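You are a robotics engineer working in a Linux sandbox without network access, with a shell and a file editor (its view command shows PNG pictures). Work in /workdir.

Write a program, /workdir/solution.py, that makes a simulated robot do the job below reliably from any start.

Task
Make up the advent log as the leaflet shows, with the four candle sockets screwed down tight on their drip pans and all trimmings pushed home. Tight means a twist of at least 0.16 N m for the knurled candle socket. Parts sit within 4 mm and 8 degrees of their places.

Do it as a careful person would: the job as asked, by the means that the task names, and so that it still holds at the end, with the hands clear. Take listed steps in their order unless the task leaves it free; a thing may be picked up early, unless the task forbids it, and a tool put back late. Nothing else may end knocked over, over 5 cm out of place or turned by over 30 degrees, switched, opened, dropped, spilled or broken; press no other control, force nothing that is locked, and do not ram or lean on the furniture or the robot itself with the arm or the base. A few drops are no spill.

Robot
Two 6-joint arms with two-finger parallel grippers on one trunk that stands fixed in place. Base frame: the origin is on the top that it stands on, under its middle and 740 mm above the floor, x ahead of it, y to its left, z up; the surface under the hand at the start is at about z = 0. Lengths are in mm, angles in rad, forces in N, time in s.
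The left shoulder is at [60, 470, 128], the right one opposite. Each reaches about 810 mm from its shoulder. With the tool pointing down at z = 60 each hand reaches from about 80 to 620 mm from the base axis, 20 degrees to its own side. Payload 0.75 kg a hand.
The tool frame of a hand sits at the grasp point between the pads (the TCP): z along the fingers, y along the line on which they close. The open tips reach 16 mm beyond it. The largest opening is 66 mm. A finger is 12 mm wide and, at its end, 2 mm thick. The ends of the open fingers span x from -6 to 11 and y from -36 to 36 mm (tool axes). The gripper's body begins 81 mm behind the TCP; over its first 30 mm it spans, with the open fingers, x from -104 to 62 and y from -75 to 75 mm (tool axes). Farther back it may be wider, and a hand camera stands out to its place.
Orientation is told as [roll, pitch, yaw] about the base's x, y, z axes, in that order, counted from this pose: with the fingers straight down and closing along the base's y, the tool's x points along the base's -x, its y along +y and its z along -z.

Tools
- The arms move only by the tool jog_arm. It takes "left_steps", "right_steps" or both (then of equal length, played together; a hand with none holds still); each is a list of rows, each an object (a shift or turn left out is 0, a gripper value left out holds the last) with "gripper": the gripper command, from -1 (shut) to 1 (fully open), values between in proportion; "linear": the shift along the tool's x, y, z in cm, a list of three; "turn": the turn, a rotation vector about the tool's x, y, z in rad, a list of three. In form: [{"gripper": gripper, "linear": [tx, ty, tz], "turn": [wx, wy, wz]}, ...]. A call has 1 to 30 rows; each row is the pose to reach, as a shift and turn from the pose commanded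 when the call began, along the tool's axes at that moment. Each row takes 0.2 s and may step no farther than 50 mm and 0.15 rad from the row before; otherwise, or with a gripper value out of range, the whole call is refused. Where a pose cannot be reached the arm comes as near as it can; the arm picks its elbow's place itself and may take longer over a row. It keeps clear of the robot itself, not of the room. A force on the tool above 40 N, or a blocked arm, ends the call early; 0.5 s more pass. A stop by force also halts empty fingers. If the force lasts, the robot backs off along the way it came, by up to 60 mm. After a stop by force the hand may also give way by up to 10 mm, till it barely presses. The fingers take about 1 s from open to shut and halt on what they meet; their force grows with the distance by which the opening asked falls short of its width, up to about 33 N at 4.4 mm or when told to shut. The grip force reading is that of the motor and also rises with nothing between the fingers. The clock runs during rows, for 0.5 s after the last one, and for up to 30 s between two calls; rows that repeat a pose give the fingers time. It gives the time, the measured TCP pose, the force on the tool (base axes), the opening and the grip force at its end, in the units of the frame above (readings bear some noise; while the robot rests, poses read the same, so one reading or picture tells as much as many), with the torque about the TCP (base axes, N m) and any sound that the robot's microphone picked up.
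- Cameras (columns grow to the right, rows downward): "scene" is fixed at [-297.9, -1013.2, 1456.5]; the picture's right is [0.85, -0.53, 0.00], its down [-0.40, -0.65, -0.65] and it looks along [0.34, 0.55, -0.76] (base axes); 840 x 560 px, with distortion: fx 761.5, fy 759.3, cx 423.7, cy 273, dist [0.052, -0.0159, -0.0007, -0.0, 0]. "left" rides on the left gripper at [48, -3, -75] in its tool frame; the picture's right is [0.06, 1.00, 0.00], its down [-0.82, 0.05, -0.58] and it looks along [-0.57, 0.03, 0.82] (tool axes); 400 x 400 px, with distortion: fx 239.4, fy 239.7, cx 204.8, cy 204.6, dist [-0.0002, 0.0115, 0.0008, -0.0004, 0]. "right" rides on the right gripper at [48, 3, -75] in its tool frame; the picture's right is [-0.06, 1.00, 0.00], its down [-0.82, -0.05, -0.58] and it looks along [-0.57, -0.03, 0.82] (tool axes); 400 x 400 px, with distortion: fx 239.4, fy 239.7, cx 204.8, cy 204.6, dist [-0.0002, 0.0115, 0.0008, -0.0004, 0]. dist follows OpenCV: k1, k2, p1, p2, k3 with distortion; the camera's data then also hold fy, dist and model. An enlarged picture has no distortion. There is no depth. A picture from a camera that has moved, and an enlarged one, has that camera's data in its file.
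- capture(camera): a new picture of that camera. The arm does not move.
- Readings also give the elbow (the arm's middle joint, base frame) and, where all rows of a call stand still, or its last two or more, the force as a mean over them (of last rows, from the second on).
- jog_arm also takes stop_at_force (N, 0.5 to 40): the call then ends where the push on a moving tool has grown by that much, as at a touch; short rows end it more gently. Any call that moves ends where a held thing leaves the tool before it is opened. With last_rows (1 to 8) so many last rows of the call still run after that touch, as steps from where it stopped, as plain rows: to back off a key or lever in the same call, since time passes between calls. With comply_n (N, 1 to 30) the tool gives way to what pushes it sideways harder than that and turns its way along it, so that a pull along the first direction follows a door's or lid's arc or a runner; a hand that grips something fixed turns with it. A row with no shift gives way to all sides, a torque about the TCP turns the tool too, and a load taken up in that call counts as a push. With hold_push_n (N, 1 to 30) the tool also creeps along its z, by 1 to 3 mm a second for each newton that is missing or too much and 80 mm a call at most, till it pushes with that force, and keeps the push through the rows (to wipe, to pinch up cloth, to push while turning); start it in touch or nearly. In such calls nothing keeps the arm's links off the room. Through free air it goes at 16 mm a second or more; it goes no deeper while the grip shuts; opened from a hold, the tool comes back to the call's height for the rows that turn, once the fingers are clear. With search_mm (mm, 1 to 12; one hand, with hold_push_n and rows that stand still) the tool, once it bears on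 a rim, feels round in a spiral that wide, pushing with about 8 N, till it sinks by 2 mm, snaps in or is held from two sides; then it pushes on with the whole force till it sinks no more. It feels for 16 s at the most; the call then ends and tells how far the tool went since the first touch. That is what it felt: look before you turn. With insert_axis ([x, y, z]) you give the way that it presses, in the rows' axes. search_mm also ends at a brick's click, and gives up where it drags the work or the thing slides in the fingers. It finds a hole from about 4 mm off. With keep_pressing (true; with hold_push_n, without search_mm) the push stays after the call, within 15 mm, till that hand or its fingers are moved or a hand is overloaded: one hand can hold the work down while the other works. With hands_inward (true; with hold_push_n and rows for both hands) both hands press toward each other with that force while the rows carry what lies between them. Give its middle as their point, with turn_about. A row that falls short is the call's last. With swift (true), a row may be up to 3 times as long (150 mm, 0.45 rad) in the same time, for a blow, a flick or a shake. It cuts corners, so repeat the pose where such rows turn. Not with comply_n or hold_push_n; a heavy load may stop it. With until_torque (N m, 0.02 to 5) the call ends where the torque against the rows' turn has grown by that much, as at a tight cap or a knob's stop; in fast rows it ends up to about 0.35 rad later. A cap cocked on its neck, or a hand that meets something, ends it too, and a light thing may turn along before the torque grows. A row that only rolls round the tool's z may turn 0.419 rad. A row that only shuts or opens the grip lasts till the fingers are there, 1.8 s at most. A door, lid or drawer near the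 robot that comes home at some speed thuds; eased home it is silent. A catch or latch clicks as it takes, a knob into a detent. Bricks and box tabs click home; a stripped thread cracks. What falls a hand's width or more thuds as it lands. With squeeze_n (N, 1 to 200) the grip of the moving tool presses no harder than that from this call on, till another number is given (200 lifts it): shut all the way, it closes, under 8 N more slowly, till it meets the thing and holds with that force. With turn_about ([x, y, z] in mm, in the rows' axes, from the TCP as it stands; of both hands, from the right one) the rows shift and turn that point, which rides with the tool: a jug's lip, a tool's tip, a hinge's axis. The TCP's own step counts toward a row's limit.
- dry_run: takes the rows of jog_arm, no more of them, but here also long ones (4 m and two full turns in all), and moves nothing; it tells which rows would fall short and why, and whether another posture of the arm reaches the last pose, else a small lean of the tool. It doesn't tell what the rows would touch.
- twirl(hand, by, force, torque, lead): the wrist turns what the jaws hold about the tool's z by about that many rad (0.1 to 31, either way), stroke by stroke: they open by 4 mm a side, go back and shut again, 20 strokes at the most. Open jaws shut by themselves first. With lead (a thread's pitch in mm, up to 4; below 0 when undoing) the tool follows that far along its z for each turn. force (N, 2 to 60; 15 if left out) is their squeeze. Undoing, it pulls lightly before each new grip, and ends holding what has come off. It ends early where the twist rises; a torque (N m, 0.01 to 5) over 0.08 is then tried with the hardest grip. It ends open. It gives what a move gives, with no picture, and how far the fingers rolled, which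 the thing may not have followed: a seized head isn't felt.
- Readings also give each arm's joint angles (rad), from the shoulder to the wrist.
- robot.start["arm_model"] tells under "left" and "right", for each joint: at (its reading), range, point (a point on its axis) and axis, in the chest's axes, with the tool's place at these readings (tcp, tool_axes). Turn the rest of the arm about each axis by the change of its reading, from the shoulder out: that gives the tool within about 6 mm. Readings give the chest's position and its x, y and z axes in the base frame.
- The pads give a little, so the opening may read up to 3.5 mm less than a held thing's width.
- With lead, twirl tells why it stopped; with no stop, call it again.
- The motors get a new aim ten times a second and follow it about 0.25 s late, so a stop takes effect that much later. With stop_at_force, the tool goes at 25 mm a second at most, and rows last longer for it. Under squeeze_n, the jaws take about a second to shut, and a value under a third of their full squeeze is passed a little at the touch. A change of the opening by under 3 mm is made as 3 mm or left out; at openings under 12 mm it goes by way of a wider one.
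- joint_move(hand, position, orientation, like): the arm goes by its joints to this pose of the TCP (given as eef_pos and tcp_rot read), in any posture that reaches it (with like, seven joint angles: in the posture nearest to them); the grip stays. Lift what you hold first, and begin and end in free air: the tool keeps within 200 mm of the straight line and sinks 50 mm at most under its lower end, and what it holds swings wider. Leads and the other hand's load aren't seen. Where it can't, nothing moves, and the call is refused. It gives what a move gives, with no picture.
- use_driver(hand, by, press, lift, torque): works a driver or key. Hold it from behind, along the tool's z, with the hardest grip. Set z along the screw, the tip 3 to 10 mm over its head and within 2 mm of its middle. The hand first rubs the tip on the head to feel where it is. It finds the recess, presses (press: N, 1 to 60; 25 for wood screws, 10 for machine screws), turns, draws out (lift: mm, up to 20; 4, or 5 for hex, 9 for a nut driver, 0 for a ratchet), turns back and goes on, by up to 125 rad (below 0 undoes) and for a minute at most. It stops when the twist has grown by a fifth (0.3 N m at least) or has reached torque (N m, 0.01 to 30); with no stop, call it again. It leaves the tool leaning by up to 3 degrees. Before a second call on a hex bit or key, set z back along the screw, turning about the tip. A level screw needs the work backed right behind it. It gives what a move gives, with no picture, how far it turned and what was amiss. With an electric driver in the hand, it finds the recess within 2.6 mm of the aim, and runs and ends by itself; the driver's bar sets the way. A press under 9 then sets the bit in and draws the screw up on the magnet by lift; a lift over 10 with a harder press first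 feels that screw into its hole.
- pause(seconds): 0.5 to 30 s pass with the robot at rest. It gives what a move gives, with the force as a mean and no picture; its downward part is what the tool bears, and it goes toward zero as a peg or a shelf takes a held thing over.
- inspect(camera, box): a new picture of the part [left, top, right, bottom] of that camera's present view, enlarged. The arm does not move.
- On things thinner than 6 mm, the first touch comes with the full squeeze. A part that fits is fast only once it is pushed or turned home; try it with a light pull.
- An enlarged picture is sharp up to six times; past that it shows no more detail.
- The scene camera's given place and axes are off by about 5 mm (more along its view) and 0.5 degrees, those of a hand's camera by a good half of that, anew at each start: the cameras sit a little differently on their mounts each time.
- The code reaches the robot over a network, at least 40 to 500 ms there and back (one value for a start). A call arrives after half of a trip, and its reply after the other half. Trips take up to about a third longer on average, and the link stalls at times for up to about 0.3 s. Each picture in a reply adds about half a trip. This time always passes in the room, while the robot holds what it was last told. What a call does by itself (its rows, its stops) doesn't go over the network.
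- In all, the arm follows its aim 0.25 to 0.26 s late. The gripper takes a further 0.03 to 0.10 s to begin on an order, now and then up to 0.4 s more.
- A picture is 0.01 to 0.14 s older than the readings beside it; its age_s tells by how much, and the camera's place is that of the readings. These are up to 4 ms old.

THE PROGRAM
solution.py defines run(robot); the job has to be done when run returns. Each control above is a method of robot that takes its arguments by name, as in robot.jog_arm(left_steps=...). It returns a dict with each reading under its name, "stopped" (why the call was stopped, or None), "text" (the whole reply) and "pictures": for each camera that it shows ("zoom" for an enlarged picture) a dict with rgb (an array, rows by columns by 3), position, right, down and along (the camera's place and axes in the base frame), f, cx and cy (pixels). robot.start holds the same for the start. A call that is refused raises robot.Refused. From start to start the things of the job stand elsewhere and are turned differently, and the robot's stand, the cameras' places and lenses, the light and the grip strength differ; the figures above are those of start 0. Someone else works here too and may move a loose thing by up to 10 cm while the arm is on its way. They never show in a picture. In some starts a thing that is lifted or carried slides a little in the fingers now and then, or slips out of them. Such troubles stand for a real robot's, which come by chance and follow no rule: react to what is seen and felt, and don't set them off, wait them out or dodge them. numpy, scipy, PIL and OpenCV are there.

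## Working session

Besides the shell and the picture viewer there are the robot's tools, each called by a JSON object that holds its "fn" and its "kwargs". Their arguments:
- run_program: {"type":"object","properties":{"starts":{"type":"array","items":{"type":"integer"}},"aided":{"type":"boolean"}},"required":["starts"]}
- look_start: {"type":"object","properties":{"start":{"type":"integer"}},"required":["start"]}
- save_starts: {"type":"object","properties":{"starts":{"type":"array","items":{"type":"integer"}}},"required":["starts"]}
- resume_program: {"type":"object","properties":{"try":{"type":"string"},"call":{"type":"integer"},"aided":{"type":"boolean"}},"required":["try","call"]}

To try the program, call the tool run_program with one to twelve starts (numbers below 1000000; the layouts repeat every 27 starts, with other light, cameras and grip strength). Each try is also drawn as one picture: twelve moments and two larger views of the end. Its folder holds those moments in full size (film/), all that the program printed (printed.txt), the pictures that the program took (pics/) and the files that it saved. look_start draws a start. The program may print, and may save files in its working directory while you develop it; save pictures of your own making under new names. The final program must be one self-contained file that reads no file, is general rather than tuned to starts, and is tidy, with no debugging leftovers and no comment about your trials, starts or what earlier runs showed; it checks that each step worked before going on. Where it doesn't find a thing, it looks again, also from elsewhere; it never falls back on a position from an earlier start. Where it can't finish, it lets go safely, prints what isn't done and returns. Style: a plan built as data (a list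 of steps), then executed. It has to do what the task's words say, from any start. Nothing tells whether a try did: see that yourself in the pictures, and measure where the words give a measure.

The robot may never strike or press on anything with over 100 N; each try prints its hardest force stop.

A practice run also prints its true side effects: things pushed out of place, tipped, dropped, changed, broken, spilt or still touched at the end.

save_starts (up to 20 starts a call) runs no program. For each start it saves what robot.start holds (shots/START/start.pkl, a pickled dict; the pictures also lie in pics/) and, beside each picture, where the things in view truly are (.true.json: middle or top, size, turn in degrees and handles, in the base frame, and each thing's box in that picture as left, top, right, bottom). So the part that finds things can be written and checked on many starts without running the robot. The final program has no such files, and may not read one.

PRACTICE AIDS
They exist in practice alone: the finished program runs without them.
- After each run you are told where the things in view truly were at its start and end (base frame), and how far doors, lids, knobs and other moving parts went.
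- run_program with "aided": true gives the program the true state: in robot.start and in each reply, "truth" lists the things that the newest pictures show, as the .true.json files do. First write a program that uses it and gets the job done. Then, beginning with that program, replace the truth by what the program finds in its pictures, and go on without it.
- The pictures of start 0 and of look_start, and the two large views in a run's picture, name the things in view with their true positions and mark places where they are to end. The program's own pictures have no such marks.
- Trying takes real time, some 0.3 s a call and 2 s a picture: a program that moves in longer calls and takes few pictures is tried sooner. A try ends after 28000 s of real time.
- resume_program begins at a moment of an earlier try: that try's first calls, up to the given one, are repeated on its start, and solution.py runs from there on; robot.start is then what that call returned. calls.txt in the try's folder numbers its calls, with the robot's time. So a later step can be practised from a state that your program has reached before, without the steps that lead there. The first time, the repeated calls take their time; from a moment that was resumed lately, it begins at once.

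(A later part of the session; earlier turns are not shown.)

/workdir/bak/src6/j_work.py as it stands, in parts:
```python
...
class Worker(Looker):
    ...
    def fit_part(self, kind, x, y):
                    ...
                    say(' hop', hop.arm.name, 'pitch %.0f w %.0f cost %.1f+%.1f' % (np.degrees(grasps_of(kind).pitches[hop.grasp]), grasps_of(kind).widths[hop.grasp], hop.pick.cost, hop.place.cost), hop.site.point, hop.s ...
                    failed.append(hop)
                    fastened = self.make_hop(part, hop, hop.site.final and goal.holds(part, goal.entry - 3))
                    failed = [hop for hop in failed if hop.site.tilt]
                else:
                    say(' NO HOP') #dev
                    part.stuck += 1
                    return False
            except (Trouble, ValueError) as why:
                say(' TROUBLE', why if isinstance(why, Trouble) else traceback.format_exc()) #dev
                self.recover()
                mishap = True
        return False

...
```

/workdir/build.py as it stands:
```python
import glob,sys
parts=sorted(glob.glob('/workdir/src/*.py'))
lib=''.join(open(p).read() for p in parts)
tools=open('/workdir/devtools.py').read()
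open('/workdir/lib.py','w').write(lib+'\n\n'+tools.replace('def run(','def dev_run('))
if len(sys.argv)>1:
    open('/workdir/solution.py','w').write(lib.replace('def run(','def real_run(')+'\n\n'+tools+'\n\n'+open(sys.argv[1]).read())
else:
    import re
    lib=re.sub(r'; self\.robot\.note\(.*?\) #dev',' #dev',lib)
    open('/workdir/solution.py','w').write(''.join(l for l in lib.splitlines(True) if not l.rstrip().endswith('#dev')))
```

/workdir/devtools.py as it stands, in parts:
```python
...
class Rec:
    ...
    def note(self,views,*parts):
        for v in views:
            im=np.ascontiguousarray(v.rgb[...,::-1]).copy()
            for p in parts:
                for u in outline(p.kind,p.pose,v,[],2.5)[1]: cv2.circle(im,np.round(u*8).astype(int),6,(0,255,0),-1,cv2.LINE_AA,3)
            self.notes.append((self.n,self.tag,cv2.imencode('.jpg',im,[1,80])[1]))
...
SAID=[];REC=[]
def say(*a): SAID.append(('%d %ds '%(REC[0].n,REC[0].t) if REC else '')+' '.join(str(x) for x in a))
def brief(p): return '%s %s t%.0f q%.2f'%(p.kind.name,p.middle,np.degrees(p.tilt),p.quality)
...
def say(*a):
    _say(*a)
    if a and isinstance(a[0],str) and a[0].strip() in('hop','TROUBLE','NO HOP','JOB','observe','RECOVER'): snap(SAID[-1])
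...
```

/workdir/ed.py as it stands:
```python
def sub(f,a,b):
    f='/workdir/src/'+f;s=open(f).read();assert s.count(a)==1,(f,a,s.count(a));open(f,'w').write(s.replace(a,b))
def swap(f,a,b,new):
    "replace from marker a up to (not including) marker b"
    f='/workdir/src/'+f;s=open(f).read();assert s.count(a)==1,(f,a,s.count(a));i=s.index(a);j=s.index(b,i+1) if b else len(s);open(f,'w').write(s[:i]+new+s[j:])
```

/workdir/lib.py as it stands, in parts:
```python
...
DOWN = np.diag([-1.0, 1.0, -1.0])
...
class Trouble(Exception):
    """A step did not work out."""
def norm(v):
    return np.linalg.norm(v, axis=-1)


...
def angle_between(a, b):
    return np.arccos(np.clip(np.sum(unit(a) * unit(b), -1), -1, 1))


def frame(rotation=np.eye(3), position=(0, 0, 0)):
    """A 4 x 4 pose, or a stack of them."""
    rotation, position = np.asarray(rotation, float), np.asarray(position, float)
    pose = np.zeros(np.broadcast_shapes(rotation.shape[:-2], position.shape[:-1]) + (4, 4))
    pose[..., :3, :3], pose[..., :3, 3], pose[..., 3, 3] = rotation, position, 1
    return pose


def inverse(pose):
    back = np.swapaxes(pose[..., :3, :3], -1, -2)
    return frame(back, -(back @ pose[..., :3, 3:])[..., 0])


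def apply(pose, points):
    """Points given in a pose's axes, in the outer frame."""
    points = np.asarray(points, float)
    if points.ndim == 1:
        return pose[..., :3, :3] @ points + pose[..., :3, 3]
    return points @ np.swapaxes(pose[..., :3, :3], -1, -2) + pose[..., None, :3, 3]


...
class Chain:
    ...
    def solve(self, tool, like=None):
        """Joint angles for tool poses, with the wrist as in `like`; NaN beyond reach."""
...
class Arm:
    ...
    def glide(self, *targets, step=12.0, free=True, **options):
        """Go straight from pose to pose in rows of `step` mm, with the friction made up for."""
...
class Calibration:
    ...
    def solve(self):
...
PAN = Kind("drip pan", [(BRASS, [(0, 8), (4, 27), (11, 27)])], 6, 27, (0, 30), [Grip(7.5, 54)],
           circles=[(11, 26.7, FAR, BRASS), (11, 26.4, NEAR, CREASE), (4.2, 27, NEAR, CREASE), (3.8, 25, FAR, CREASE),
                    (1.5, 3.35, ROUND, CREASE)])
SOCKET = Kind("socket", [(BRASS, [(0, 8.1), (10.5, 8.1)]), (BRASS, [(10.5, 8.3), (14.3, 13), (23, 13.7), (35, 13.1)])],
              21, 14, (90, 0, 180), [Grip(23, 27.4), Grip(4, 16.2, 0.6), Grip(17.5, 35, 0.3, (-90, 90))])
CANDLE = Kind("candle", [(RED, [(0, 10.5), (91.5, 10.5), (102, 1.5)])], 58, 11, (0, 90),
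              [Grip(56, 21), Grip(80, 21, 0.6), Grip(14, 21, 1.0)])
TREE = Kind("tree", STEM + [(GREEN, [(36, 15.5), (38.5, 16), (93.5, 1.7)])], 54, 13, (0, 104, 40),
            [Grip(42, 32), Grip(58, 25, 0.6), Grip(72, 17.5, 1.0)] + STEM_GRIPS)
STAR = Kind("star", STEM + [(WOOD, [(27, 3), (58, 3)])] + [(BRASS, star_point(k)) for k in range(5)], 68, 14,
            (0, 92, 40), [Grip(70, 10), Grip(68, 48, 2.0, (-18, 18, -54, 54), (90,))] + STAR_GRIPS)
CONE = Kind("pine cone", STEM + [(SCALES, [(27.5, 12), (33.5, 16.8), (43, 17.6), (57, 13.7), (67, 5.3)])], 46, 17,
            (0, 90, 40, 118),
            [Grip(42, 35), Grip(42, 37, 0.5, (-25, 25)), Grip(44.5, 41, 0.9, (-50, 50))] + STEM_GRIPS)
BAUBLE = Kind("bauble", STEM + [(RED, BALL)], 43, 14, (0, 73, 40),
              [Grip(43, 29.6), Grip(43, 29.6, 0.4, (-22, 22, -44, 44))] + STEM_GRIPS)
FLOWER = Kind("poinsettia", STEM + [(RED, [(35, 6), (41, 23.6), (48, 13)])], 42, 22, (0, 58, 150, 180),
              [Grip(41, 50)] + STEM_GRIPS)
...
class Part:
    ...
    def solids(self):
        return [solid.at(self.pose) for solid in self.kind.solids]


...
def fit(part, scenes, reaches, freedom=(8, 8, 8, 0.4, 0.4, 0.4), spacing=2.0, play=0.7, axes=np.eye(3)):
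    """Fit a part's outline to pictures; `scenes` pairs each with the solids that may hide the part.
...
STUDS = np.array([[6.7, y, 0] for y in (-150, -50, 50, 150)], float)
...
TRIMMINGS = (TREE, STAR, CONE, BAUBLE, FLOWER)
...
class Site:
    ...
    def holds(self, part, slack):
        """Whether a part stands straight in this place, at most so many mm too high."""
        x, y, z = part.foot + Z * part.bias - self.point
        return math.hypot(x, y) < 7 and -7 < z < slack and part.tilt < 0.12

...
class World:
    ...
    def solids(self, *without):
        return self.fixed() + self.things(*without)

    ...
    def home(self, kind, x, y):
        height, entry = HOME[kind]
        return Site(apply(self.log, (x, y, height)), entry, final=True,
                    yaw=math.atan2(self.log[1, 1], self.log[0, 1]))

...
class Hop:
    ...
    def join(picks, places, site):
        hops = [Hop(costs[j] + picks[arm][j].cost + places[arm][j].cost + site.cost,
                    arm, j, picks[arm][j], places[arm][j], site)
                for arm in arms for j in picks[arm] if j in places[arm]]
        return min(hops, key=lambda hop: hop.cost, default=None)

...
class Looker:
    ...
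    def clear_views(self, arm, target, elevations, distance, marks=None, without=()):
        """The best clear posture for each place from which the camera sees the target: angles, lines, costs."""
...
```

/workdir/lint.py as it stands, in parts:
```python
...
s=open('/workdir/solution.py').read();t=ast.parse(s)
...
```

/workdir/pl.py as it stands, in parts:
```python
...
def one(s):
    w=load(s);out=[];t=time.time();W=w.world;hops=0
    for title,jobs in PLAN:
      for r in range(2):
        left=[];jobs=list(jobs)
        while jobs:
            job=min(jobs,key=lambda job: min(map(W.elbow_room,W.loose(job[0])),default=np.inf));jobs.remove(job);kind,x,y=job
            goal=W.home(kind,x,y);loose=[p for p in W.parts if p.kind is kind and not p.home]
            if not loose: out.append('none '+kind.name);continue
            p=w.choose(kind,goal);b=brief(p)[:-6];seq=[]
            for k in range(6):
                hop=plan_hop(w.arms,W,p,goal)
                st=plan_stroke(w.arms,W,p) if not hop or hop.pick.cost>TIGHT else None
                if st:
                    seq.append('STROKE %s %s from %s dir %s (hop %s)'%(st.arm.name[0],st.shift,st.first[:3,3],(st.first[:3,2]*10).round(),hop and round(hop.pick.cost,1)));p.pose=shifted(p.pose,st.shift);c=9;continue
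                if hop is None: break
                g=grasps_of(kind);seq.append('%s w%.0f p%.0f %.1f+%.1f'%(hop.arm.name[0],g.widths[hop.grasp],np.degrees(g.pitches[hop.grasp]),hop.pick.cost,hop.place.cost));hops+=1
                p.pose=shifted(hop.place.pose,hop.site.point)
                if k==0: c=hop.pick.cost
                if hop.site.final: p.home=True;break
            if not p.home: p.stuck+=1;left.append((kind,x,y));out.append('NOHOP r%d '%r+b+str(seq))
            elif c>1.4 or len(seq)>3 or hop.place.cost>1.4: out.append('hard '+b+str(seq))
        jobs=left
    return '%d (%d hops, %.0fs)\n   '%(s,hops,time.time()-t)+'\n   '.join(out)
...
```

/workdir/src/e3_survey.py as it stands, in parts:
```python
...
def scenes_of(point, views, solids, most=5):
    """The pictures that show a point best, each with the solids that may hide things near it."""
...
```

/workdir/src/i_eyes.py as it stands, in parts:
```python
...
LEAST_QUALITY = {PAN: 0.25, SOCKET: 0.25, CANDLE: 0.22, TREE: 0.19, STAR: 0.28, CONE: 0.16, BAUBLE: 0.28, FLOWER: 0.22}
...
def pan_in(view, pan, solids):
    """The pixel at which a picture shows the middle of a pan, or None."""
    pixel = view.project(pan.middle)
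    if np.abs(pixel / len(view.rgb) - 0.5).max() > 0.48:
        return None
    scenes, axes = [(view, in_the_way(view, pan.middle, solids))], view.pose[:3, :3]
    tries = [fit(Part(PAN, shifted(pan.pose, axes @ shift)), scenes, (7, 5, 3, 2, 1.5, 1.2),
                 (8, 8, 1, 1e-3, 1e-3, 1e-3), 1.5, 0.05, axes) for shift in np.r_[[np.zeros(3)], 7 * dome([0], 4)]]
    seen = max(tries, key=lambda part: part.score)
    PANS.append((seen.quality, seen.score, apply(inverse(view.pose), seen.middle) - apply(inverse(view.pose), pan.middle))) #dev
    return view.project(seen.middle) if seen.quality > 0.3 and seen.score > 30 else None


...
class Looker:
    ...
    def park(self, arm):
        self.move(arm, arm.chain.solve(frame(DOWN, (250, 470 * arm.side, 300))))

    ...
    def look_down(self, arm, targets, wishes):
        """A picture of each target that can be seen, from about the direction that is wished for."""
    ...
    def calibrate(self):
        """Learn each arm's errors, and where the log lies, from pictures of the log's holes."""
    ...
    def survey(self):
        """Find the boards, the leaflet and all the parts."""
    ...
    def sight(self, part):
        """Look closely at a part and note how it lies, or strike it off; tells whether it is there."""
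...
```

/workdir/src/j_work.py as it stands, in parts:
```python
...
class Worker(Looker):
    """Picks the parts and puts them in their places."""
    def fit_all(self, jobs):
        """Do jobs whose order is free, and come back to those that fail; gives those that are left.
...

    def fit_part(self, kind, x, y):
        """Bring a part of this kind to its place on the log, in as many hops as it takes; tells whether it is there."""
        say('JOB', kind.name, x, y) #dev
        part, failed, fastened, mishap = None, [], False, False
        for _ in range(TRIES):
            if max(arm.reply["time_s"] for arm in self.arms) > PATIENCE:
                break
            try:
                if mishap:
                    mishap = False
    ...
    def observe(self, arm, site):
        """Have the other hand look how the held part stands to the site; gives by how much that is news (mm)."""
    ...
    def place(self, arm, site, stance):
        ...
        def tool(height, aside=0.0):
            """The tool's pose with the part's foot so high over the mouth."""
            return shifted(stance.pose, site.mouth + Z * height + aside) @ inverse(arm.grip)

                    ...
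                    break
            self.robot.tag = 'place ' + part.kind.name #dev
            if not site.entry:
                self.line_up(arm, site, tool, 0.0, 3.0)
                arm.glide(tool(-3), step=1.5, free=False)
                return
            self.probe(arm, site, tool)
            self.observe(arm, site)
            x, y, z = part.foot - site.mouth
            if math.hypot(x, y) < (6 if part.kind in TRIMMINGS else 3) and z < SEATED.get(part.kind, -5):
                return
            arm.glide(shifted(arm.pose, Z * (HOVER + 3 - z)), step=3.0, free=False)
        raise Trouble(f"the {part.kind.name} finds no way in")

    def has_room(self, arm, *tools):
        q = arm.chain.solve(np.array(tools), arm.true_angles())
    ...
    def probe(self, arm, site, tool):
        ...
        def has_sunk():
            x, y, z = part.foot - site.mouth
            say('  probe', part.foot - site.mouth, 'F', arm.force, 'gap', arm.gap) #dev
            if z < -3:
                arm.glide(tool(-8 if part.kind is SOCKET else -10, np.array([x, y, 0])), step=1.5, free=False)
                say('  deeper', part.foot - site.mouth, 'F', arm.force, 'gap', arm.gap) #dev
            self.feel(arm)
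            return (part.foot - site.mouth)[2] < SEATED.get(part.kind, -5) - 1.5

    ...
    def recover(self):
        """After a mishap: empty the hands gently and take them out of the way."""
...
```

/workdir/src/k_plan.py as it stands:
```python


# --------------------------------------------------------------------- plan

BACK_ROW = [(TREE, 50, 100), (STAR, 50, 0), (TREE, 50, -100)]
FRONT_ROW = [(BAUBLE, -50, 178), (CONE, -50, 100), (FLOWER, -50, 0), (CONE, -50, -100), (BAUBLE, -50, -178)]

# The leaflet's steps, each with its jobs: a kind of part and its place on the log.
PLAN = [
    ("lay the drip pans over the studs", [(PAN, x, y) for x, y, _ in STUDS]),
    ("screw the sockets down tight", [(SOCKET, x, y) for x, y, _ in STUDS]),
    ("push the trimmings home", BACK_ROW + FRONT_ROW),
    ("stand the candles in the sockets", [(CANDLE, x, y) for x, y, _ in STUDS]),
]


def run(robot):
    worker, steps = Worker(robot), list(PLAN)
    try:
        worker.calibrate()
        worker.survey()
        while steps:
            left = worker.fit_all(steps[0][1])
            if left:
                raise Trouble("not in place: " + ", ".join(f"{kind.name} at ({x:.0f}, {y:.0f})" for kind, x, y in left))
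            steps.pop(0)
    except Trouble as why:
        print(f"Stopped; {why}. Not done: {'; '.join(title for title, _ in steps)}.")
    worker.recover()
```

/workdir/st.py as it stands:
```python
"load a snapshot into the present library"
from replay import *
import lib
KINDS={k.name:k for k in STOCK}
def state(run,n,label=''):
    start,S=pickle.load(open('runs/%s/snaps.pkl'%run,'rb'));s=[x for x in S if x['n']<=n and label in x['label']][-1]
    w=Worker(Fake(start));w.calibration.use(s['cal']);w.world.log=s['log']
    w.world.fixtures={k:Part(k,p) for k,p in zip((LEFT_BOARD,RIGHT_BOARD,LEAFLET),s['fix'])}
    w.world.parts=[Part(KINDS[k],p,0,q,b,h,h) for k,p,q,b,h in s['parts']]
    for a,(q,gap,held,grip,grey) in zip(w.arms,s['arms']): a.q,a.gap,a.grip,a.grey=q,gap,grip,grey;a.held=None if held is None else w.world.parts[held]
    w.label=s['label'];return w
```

View /workdir/v/a.png

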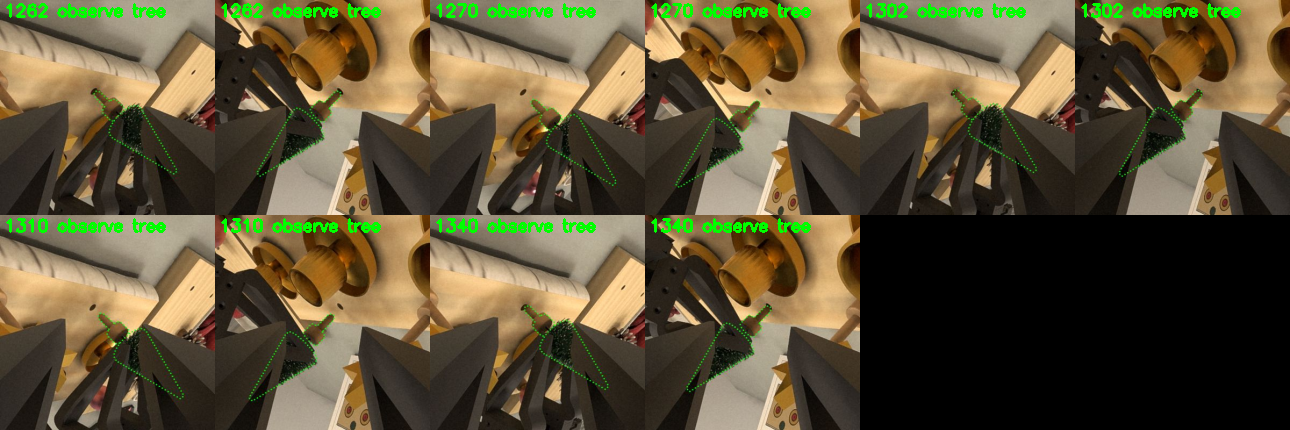

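```bash
cd /workdir; awk '$1>1170 && $1<=1305' runs/030_start108/log.txt | grep -E ' hop|probe|reg |new st' | tr -s ' ' | cut -c1-130 | tail -26; awk '$1>1341 && $1<=1440' runs/030_start108/log.txt | grep -E ' hop|probe|deeper|observe|press' | tr -s ' ' | cut -c1-130 | head -12
```

```text
1186 1989s probe [ 0. 0.7 -2.9] F [-0.6 0.4 4.8] gap 31.7
1189 1995s probe [2.6 0.4 0.2] F [-4.1 -5.7 8. ] gap 31.7
1193 2003s probe [-1.3 0.8 0.4] F [-0.1 2. 7.5] gap 31.7
1199 2016s probe [2.3 2.9 0.4] F [-0.2 0.8 6.5] gap 31.7
1205 2030s probe [-0.2 -0.5 0.9] F [-2. -0.7 7.6] gap 31.7
1209 2038s probe [ 0.2 1.5 -2.7] F [-2.1 -1.1 5.8] gap 31.7
1212 2044s probe [ 2.2 -1.1 0.2] F [-2.9 -3.1 8.5] gap 31.7
1217 2048s reg [0. 0.] 0.00 [[], [[0.2, -0.1], [-0.1, -1.6]]]
1225 2058s reg [0. 0.] 0.00 [[[-0.7, -0.3], [0.1, -0.0]], [[0.5, -0.3], [0.2, -0.0], [0.2, -1.3]]]
1228 2066s probe [ 0.3 0.6 -2.3] F [-3.2 -3.7 8.4] gap 31.7
1231 2072s probe [ 3.8 -0.1 0.3] F [-2.3 -2.1 7.5] gap 31.7
1237 2085s probe [-0.7 0.5 -0.7] F [2.2 2.2 4.7] gap 31.7
1242 2096s probe [ 2.2 2.1 -0.1] F [-1.2 0.7 6.9] gap 31.7
1245 2102s probe [ 0.1 -1.4 0.6] F [-0.1 1.2 7.5] gap 31.7
1251 2114s probe [-0.2 3.4 -0.1] F [-0.5 0.4 8.4] gap 31.7
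1256 2125s probe [ 1.7 -1.1 0.4] F [-1.3 -2.3 6.6] gap 31.7
1262 2131s reg [0. 0.] 0.00 [[], [[1.2, 1.4], [-0.3, -1.4]]]
1270 2141s reg [0. 0.] 0.00 [[[-0.5, -0.6], [0.4, -0.2]], [[0.5, -0.4], [0.2, -0.1], [0.3, -1.3]]]
1272 2146s probe [ 0.8 0.5 -1.4] F [-2.6 -4.4 7. ] gap 31.7
1277 2157s probe [ 1.7 1.7 -1.1] F [ -8.4 -12.2 7.2] gap 31.7
1280 2163s probe [-0.6 0.9 -0.2] F [0.8 1.7 6. ] gap 31.7
1283 2169s probe [2.5 3. 0.2] F [-0.2 1.9 6.4] gap 31.7
1287 2178s probe [ 0.3 -0.2 -1.1] F [-0.4 0.6 5.4] gap 31.7
1293 2191s probe [ 0.1 1.4 -1.1] F [-3.4 -3.7 7.7] gap 31.7
1296 2197s probe [ 1.4 -0.3 -1.6] F [-2.3 1.2 6.9] gap 31.7
1302 2203s reg [0. 0.] 0.00 [[], [[0.1, -1.2]]]
1368 2310s hop left pitch -60 w 32 cost 0.2+0.5 [328.2 -90.1 25.1] 0.0 
1386 2338s observe tree [326.6 -89.1 101.5] t1 q0.42 foot change [ 2.9 -0.1 -1.1] axis change 1.7 at [-1.1 0.4 11.4]
1392 2353s probe [ 0.4 0.2 -5.8] F [ 1.8 -4.6 2.4] gap 31.4
1393 2355s deeper [ 0.6 -0. -7.9] F [ 0.7 -2.4 3.3] gap 31.4
1400 2365s observe tree [329.3 -90. 82.8] t1 q0.38 foot change [-0.1 0.2 0.8] axis change 1.1 at [ 0.4 0.3 -7.3]
1411 2383s hop right pitch 0 w 32 cost 0.1+0.1 [428.3 -90. 18.6] 0.0 final
1430 2410s observe tree [429. -95.2 108. ] t5 q0.37 foot change [-3.1 -0. 3.8] axis change 5.2 at [-2.2 -1.3 17.6]
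1437 2420s observe tree [429.4 -91. 101.4] t1 q0.38 foot change [-0. -0. -0.1] axis change 1.2 at [ 2.3 -1.7 10.8]
1439 2424s probe [ 0.5 0.4 -4.2] F [1.2 2.8 3.3] gap 30.7
1440 2426s deeper [ 0.4 0.7 -8.9] F [1.4 2.5 4.3] gap 30.7
```

```bash
cd /workdir; sed -n 1,40p src/e3_survey.py
```

```text
# ------------------------------------------------------------------ finding

UPRIGHT = (6, 6, 6, 1e-3, 1e-3, 0.4)
STAR_ROLLS = frame(turn(np.outer(rad([72, 144, 216, 288]), Y)), STAR.middle) @ frame(position=-STAR.middle)
LEVELS = np.array([10.0, 25, 40, 55, 70])


def unhidden(view):
    """Which pixels the fingers leave free."""
    free = np.ones(view.rgb.shape[:2], "u1")
    for finger in finger_solids(view.tool, view.gap):
        corners = np.clip(view.project(finger.corners), -2e4, 2e4)
        cv2.fillConvexPoly(free, cv2.convexHull(corners.astype("i")), 0)
    return cv2.erode(free, disc(7)).astype("f")


def colour_votes(views, grid):
    """For each point of a grid: how much it looks like brass, red, green and scales in the pictures."""
    total, weights = np.zeros(grid.shape[:-1] + (4,), "f"), np.full(grid.shape[:-1], 0.3, "f")
    for view in views:
        layers, free = np.dstack(materials(view, view.pose[2, 3])[1][:4]), unhidden(view)
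        for level, points in enumerate(grid):
            pixels = view.project(points).astype("f")
            weight = cv2.remap(free, pixels, None, cv2.INTER_NEAREST) * unit(view.pose[:3, 3] - points)[..., 2] ** 3
            total[level] += cv2.remap(layers, pixels, None, cv2.INTER_LINEAR) * weight[..., None] / 255
            weights[level] += weight
    return total / weights[..., None]


def scenes_of(point, views, solids, most=5):
    """The pictures that show a point best, each with the solids that may hide things near it."""
    ranked = []
    for view in views:
        pixel, line = view.project(point), view.pose[:3, 3] - point
        if np.all((pixel > 15) & (pixel < len(view.rgb) - 15)):
            near = in_the_way(view, point, solids)
            if not hidden(point[None], view.pose[:3, 3], [solid for solid in near if solid.distance(point) > 0])[0]:
                ranked.append((norm(line) / view.f / (0.5 + unit(line)[2]), view, near))
```

```bash
cd /workdir; cat > x1.py <<'E'
from ed import *
sub('j_work.py',"""    def fit_part(self, kind, x, y):
""",'''    def look_over(self, jobs):
        """Look whether the parts of finished jobs are still in their places, and do those again whose parts are not."""
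        self.robot.tag = 'look over' #dev
        middle, views = self.world.log[:3, 3] + Z * 40, []
        for arm in self.arms:
            self.park(arm.partner)
            views += self.look_down(arm, middle + np.outer((140, 40), Y * arm.side), Z - 0.5 * X)
        return self.fit_all([job for job in jobs if not self.is_done(views, *job)])

    def is_done(self, views, kind, x, y):
        """Whether a job's part shows in its place in these pictures or, failing that, from close by."""
        goal = self.world.home(kind, x, y)
        part = min(self.world.parts, key=lambda part: norm(part.foot - goal.point))
        scenes = scenes_of(part.middle, views, self.world.solids(part))
        seen = fit(part, scenes, (5, 3, 2), (4, 4, 4, 0.05, 0.05, 0.2)) if scenes else part
        say(' over?', len(scenes), brief(seen), '%.2f' % (seen.quality / LEAST_QUALITY[kind]), seen.foot - goal.point); self.robot.note([s[0] for s in scenes[:1]], seen) #dev
        if seen.quality < 0.4 * LEAST_QUALITY[kind]:
            part.home = self.sight(part) and goal.holds(part, 6.0)
        return part.home

    def fit_part(self, kind, x, y):
''')
sub('j_work.py',"""            if z < -3:
                arm.glide(tool(-8 if""","""            if z < (-2 if part.kind in TRIMMINGS else -3):
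                arm.glide(tool(-8 if""")
sub('j_work.py',"""            x, y, z = part.foot - site.mouth
            if math.hypot(x, y) < (6 if""","""            x, y, z = part.foot - site.mouth
            if part.kind in TRIMMINGS and math.hypot(x, y) < 4 and -5 <= z < -2.5:
                arm.glide(*[tool(height, np.array([x, y, 0])) for height in (z, -11)], step=1.5, free=False)
                say('  deeper on', part.foot - site.mouth, 'F', arm.force, 'gap', arm.gap) #dev
                self.observe(arm, site)
                x, y, z = part.foot - site.mouth
            if math.hypot(x, y) < (6 if""")
swap('k_plan.py','BACK_ROW =',None,'''# A job is a kind of part and its place on the log.
PANS, SOCKETS, CANDLES = ([(kind, x, y) for x, y, _ in STUDS] for kind in (PAN, SOCKET, CANDLE))
BACK_ROW = [(TREE, 50, 100), (STAR, 50, 0), (TREE, 50, -100)]
FRONT_ROW = [(BAUBLE, -50, 178), (CONE, -50, 100), (FLOWER, -50, 0), (CONE, -50, -100), (BAUBLE, -50, -178)]

# The leaflet's steps: what each is called, how it is done, and its jobs.
PLAN = [
    ("lay the drip pans over the studs", Worker.fit_all, PANS),
    ("screw the sockets down tight", Worker.fit_all, SOCKETS),
    ("push the trimmings home", Worker.fit_all, BACK_ROW + FRONT_ROW),
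    ("stand the candles in the sockets", Worker.fit_all, CANDLES),
    ("look the log over", Worker.look_over, BACK_ROW + FRONT_ROW + CANDLES),
]


def run(robot):
    worker, steps = Worker(robot), list(PLAN)
    try:
        worker.calibrate()
        worker.survey()
        while steps:
            title, action, jobs = steps[0]
            left = action(worker, jobs)
            if left:
                raise Trouble("not in place: " + ", ".join(f"{kind.name} at ({x:.0f}, {y:.0f})" for kind, x, y in left))
            print(f"Done: {title}.")
            steps.pop(0)
    except Trouble as why:
        print(f"Stopped; {why}. Not done: {'; '.join(title for title, _, _ in steps)}.")
    worker.recover()
''')
sub('i_eyes.py',"""    PANS.append((seen.quality, seen.score, apply(inverse(view.pose), seen.middle) - apply(inverse(view.pose), pan.middle))) #dev
""","")
E
python3 - < x1.py; sed -i '/^PANS=\[\]/d' devtools.py; cat > full.py <<'E'
def dev(robot):
    w=Worker(robot);w.calibrate();w.survey()
    for title,action,jobs in PLAN:
        left=action(w,jobs)
        if left: print(title,'%ds'%robot.t,'LEFT '+str([(k.name,x,y) for k,x,y in left]))
    w.recover()
    print('all steps run; troubles',sum('TROUBLE' in s for s in SAID))
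E
sed -i 's/for title,jobs in PLAN:/for title,_,jobs in PLAN[:4]:/' pl.py; sed -n 40,46p src/e3_survey.py; python3 build.py; python3 lint.py; python3 build.py full.py; python3 -c "import solution"
```

```text
                ranked.append((norm(line) / view.f / (0.5 + unit(line)[2]), view, near))
    return [entry[1:] for entry in sorted(ranked, key=lambda entry: entry[0])[:most]]


def upright(part):
    rotation = turn_onto(part.axis, Z) @ part.pose[:3, :3]
    return Part(part.kind, frame(rotation, part.middle - part.kind.middle), part.score, part.quality)
long lines [] lines 2334
[]
```

```bash
cd /workdir; cat > x1.py <<'E'
from ed import *
sub('j_work.py',"part = min(self.world.parts, key=lambda part: norm(part.foot - goal.point))","part = min((part for part in self.world.parts if part.kind is kind), key=lambda part: norm(part.foot - goal.point))")
sub('k_plan.py',"    except Trouble as why:","    except (Trouble, ValueError) as why:")
E
python3 - < x1.py; python3 build.py full.py; cat > y1.py <<'E'
from st import *
w=state('030_start112',10**6,'');W=w.world
for p in W.parts: p.home=True
print(w.label)
middle=W.log[:3,3]+Z*40
for arm in w.arms:
    for a in w.arms: a.held=None;a.q=a.chain.solve(frame(DOWN,(250,470*a.side,300)))
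    for t in middle+np.outer((140,40),Y*arm.side):
        q,lines,cost=w.clear_views(arm,t,(88,75,62,50,38),320);i=np.argmin(cost+3*angle_between(lines,Z-0.5*X));print(arm.name,len(q),lines[i],cost[i])
E
python3 y1.py; df -h /workdir | tail -1; du -sh runs
```

```text
1524 2408s   observe candle [378.5 209.6 122.7] t1 q0.49 foot change [-0.3 -0.2  0. ] axis change 1.0 at [ 0.  -1.4 -8.3]
left 54 [-0.47  0.    0.88] 0.22092738375256055
left 44 [-0.47  0.    0.88] 0.3038387925895142
right 28 [-0.47  0.    0.88] 0.6135022396311043
right 22 [-0.47  0.    0.88] 0.7153928802144676
/dev/vda        252G   16G   66G  19% /
14G	runs
```

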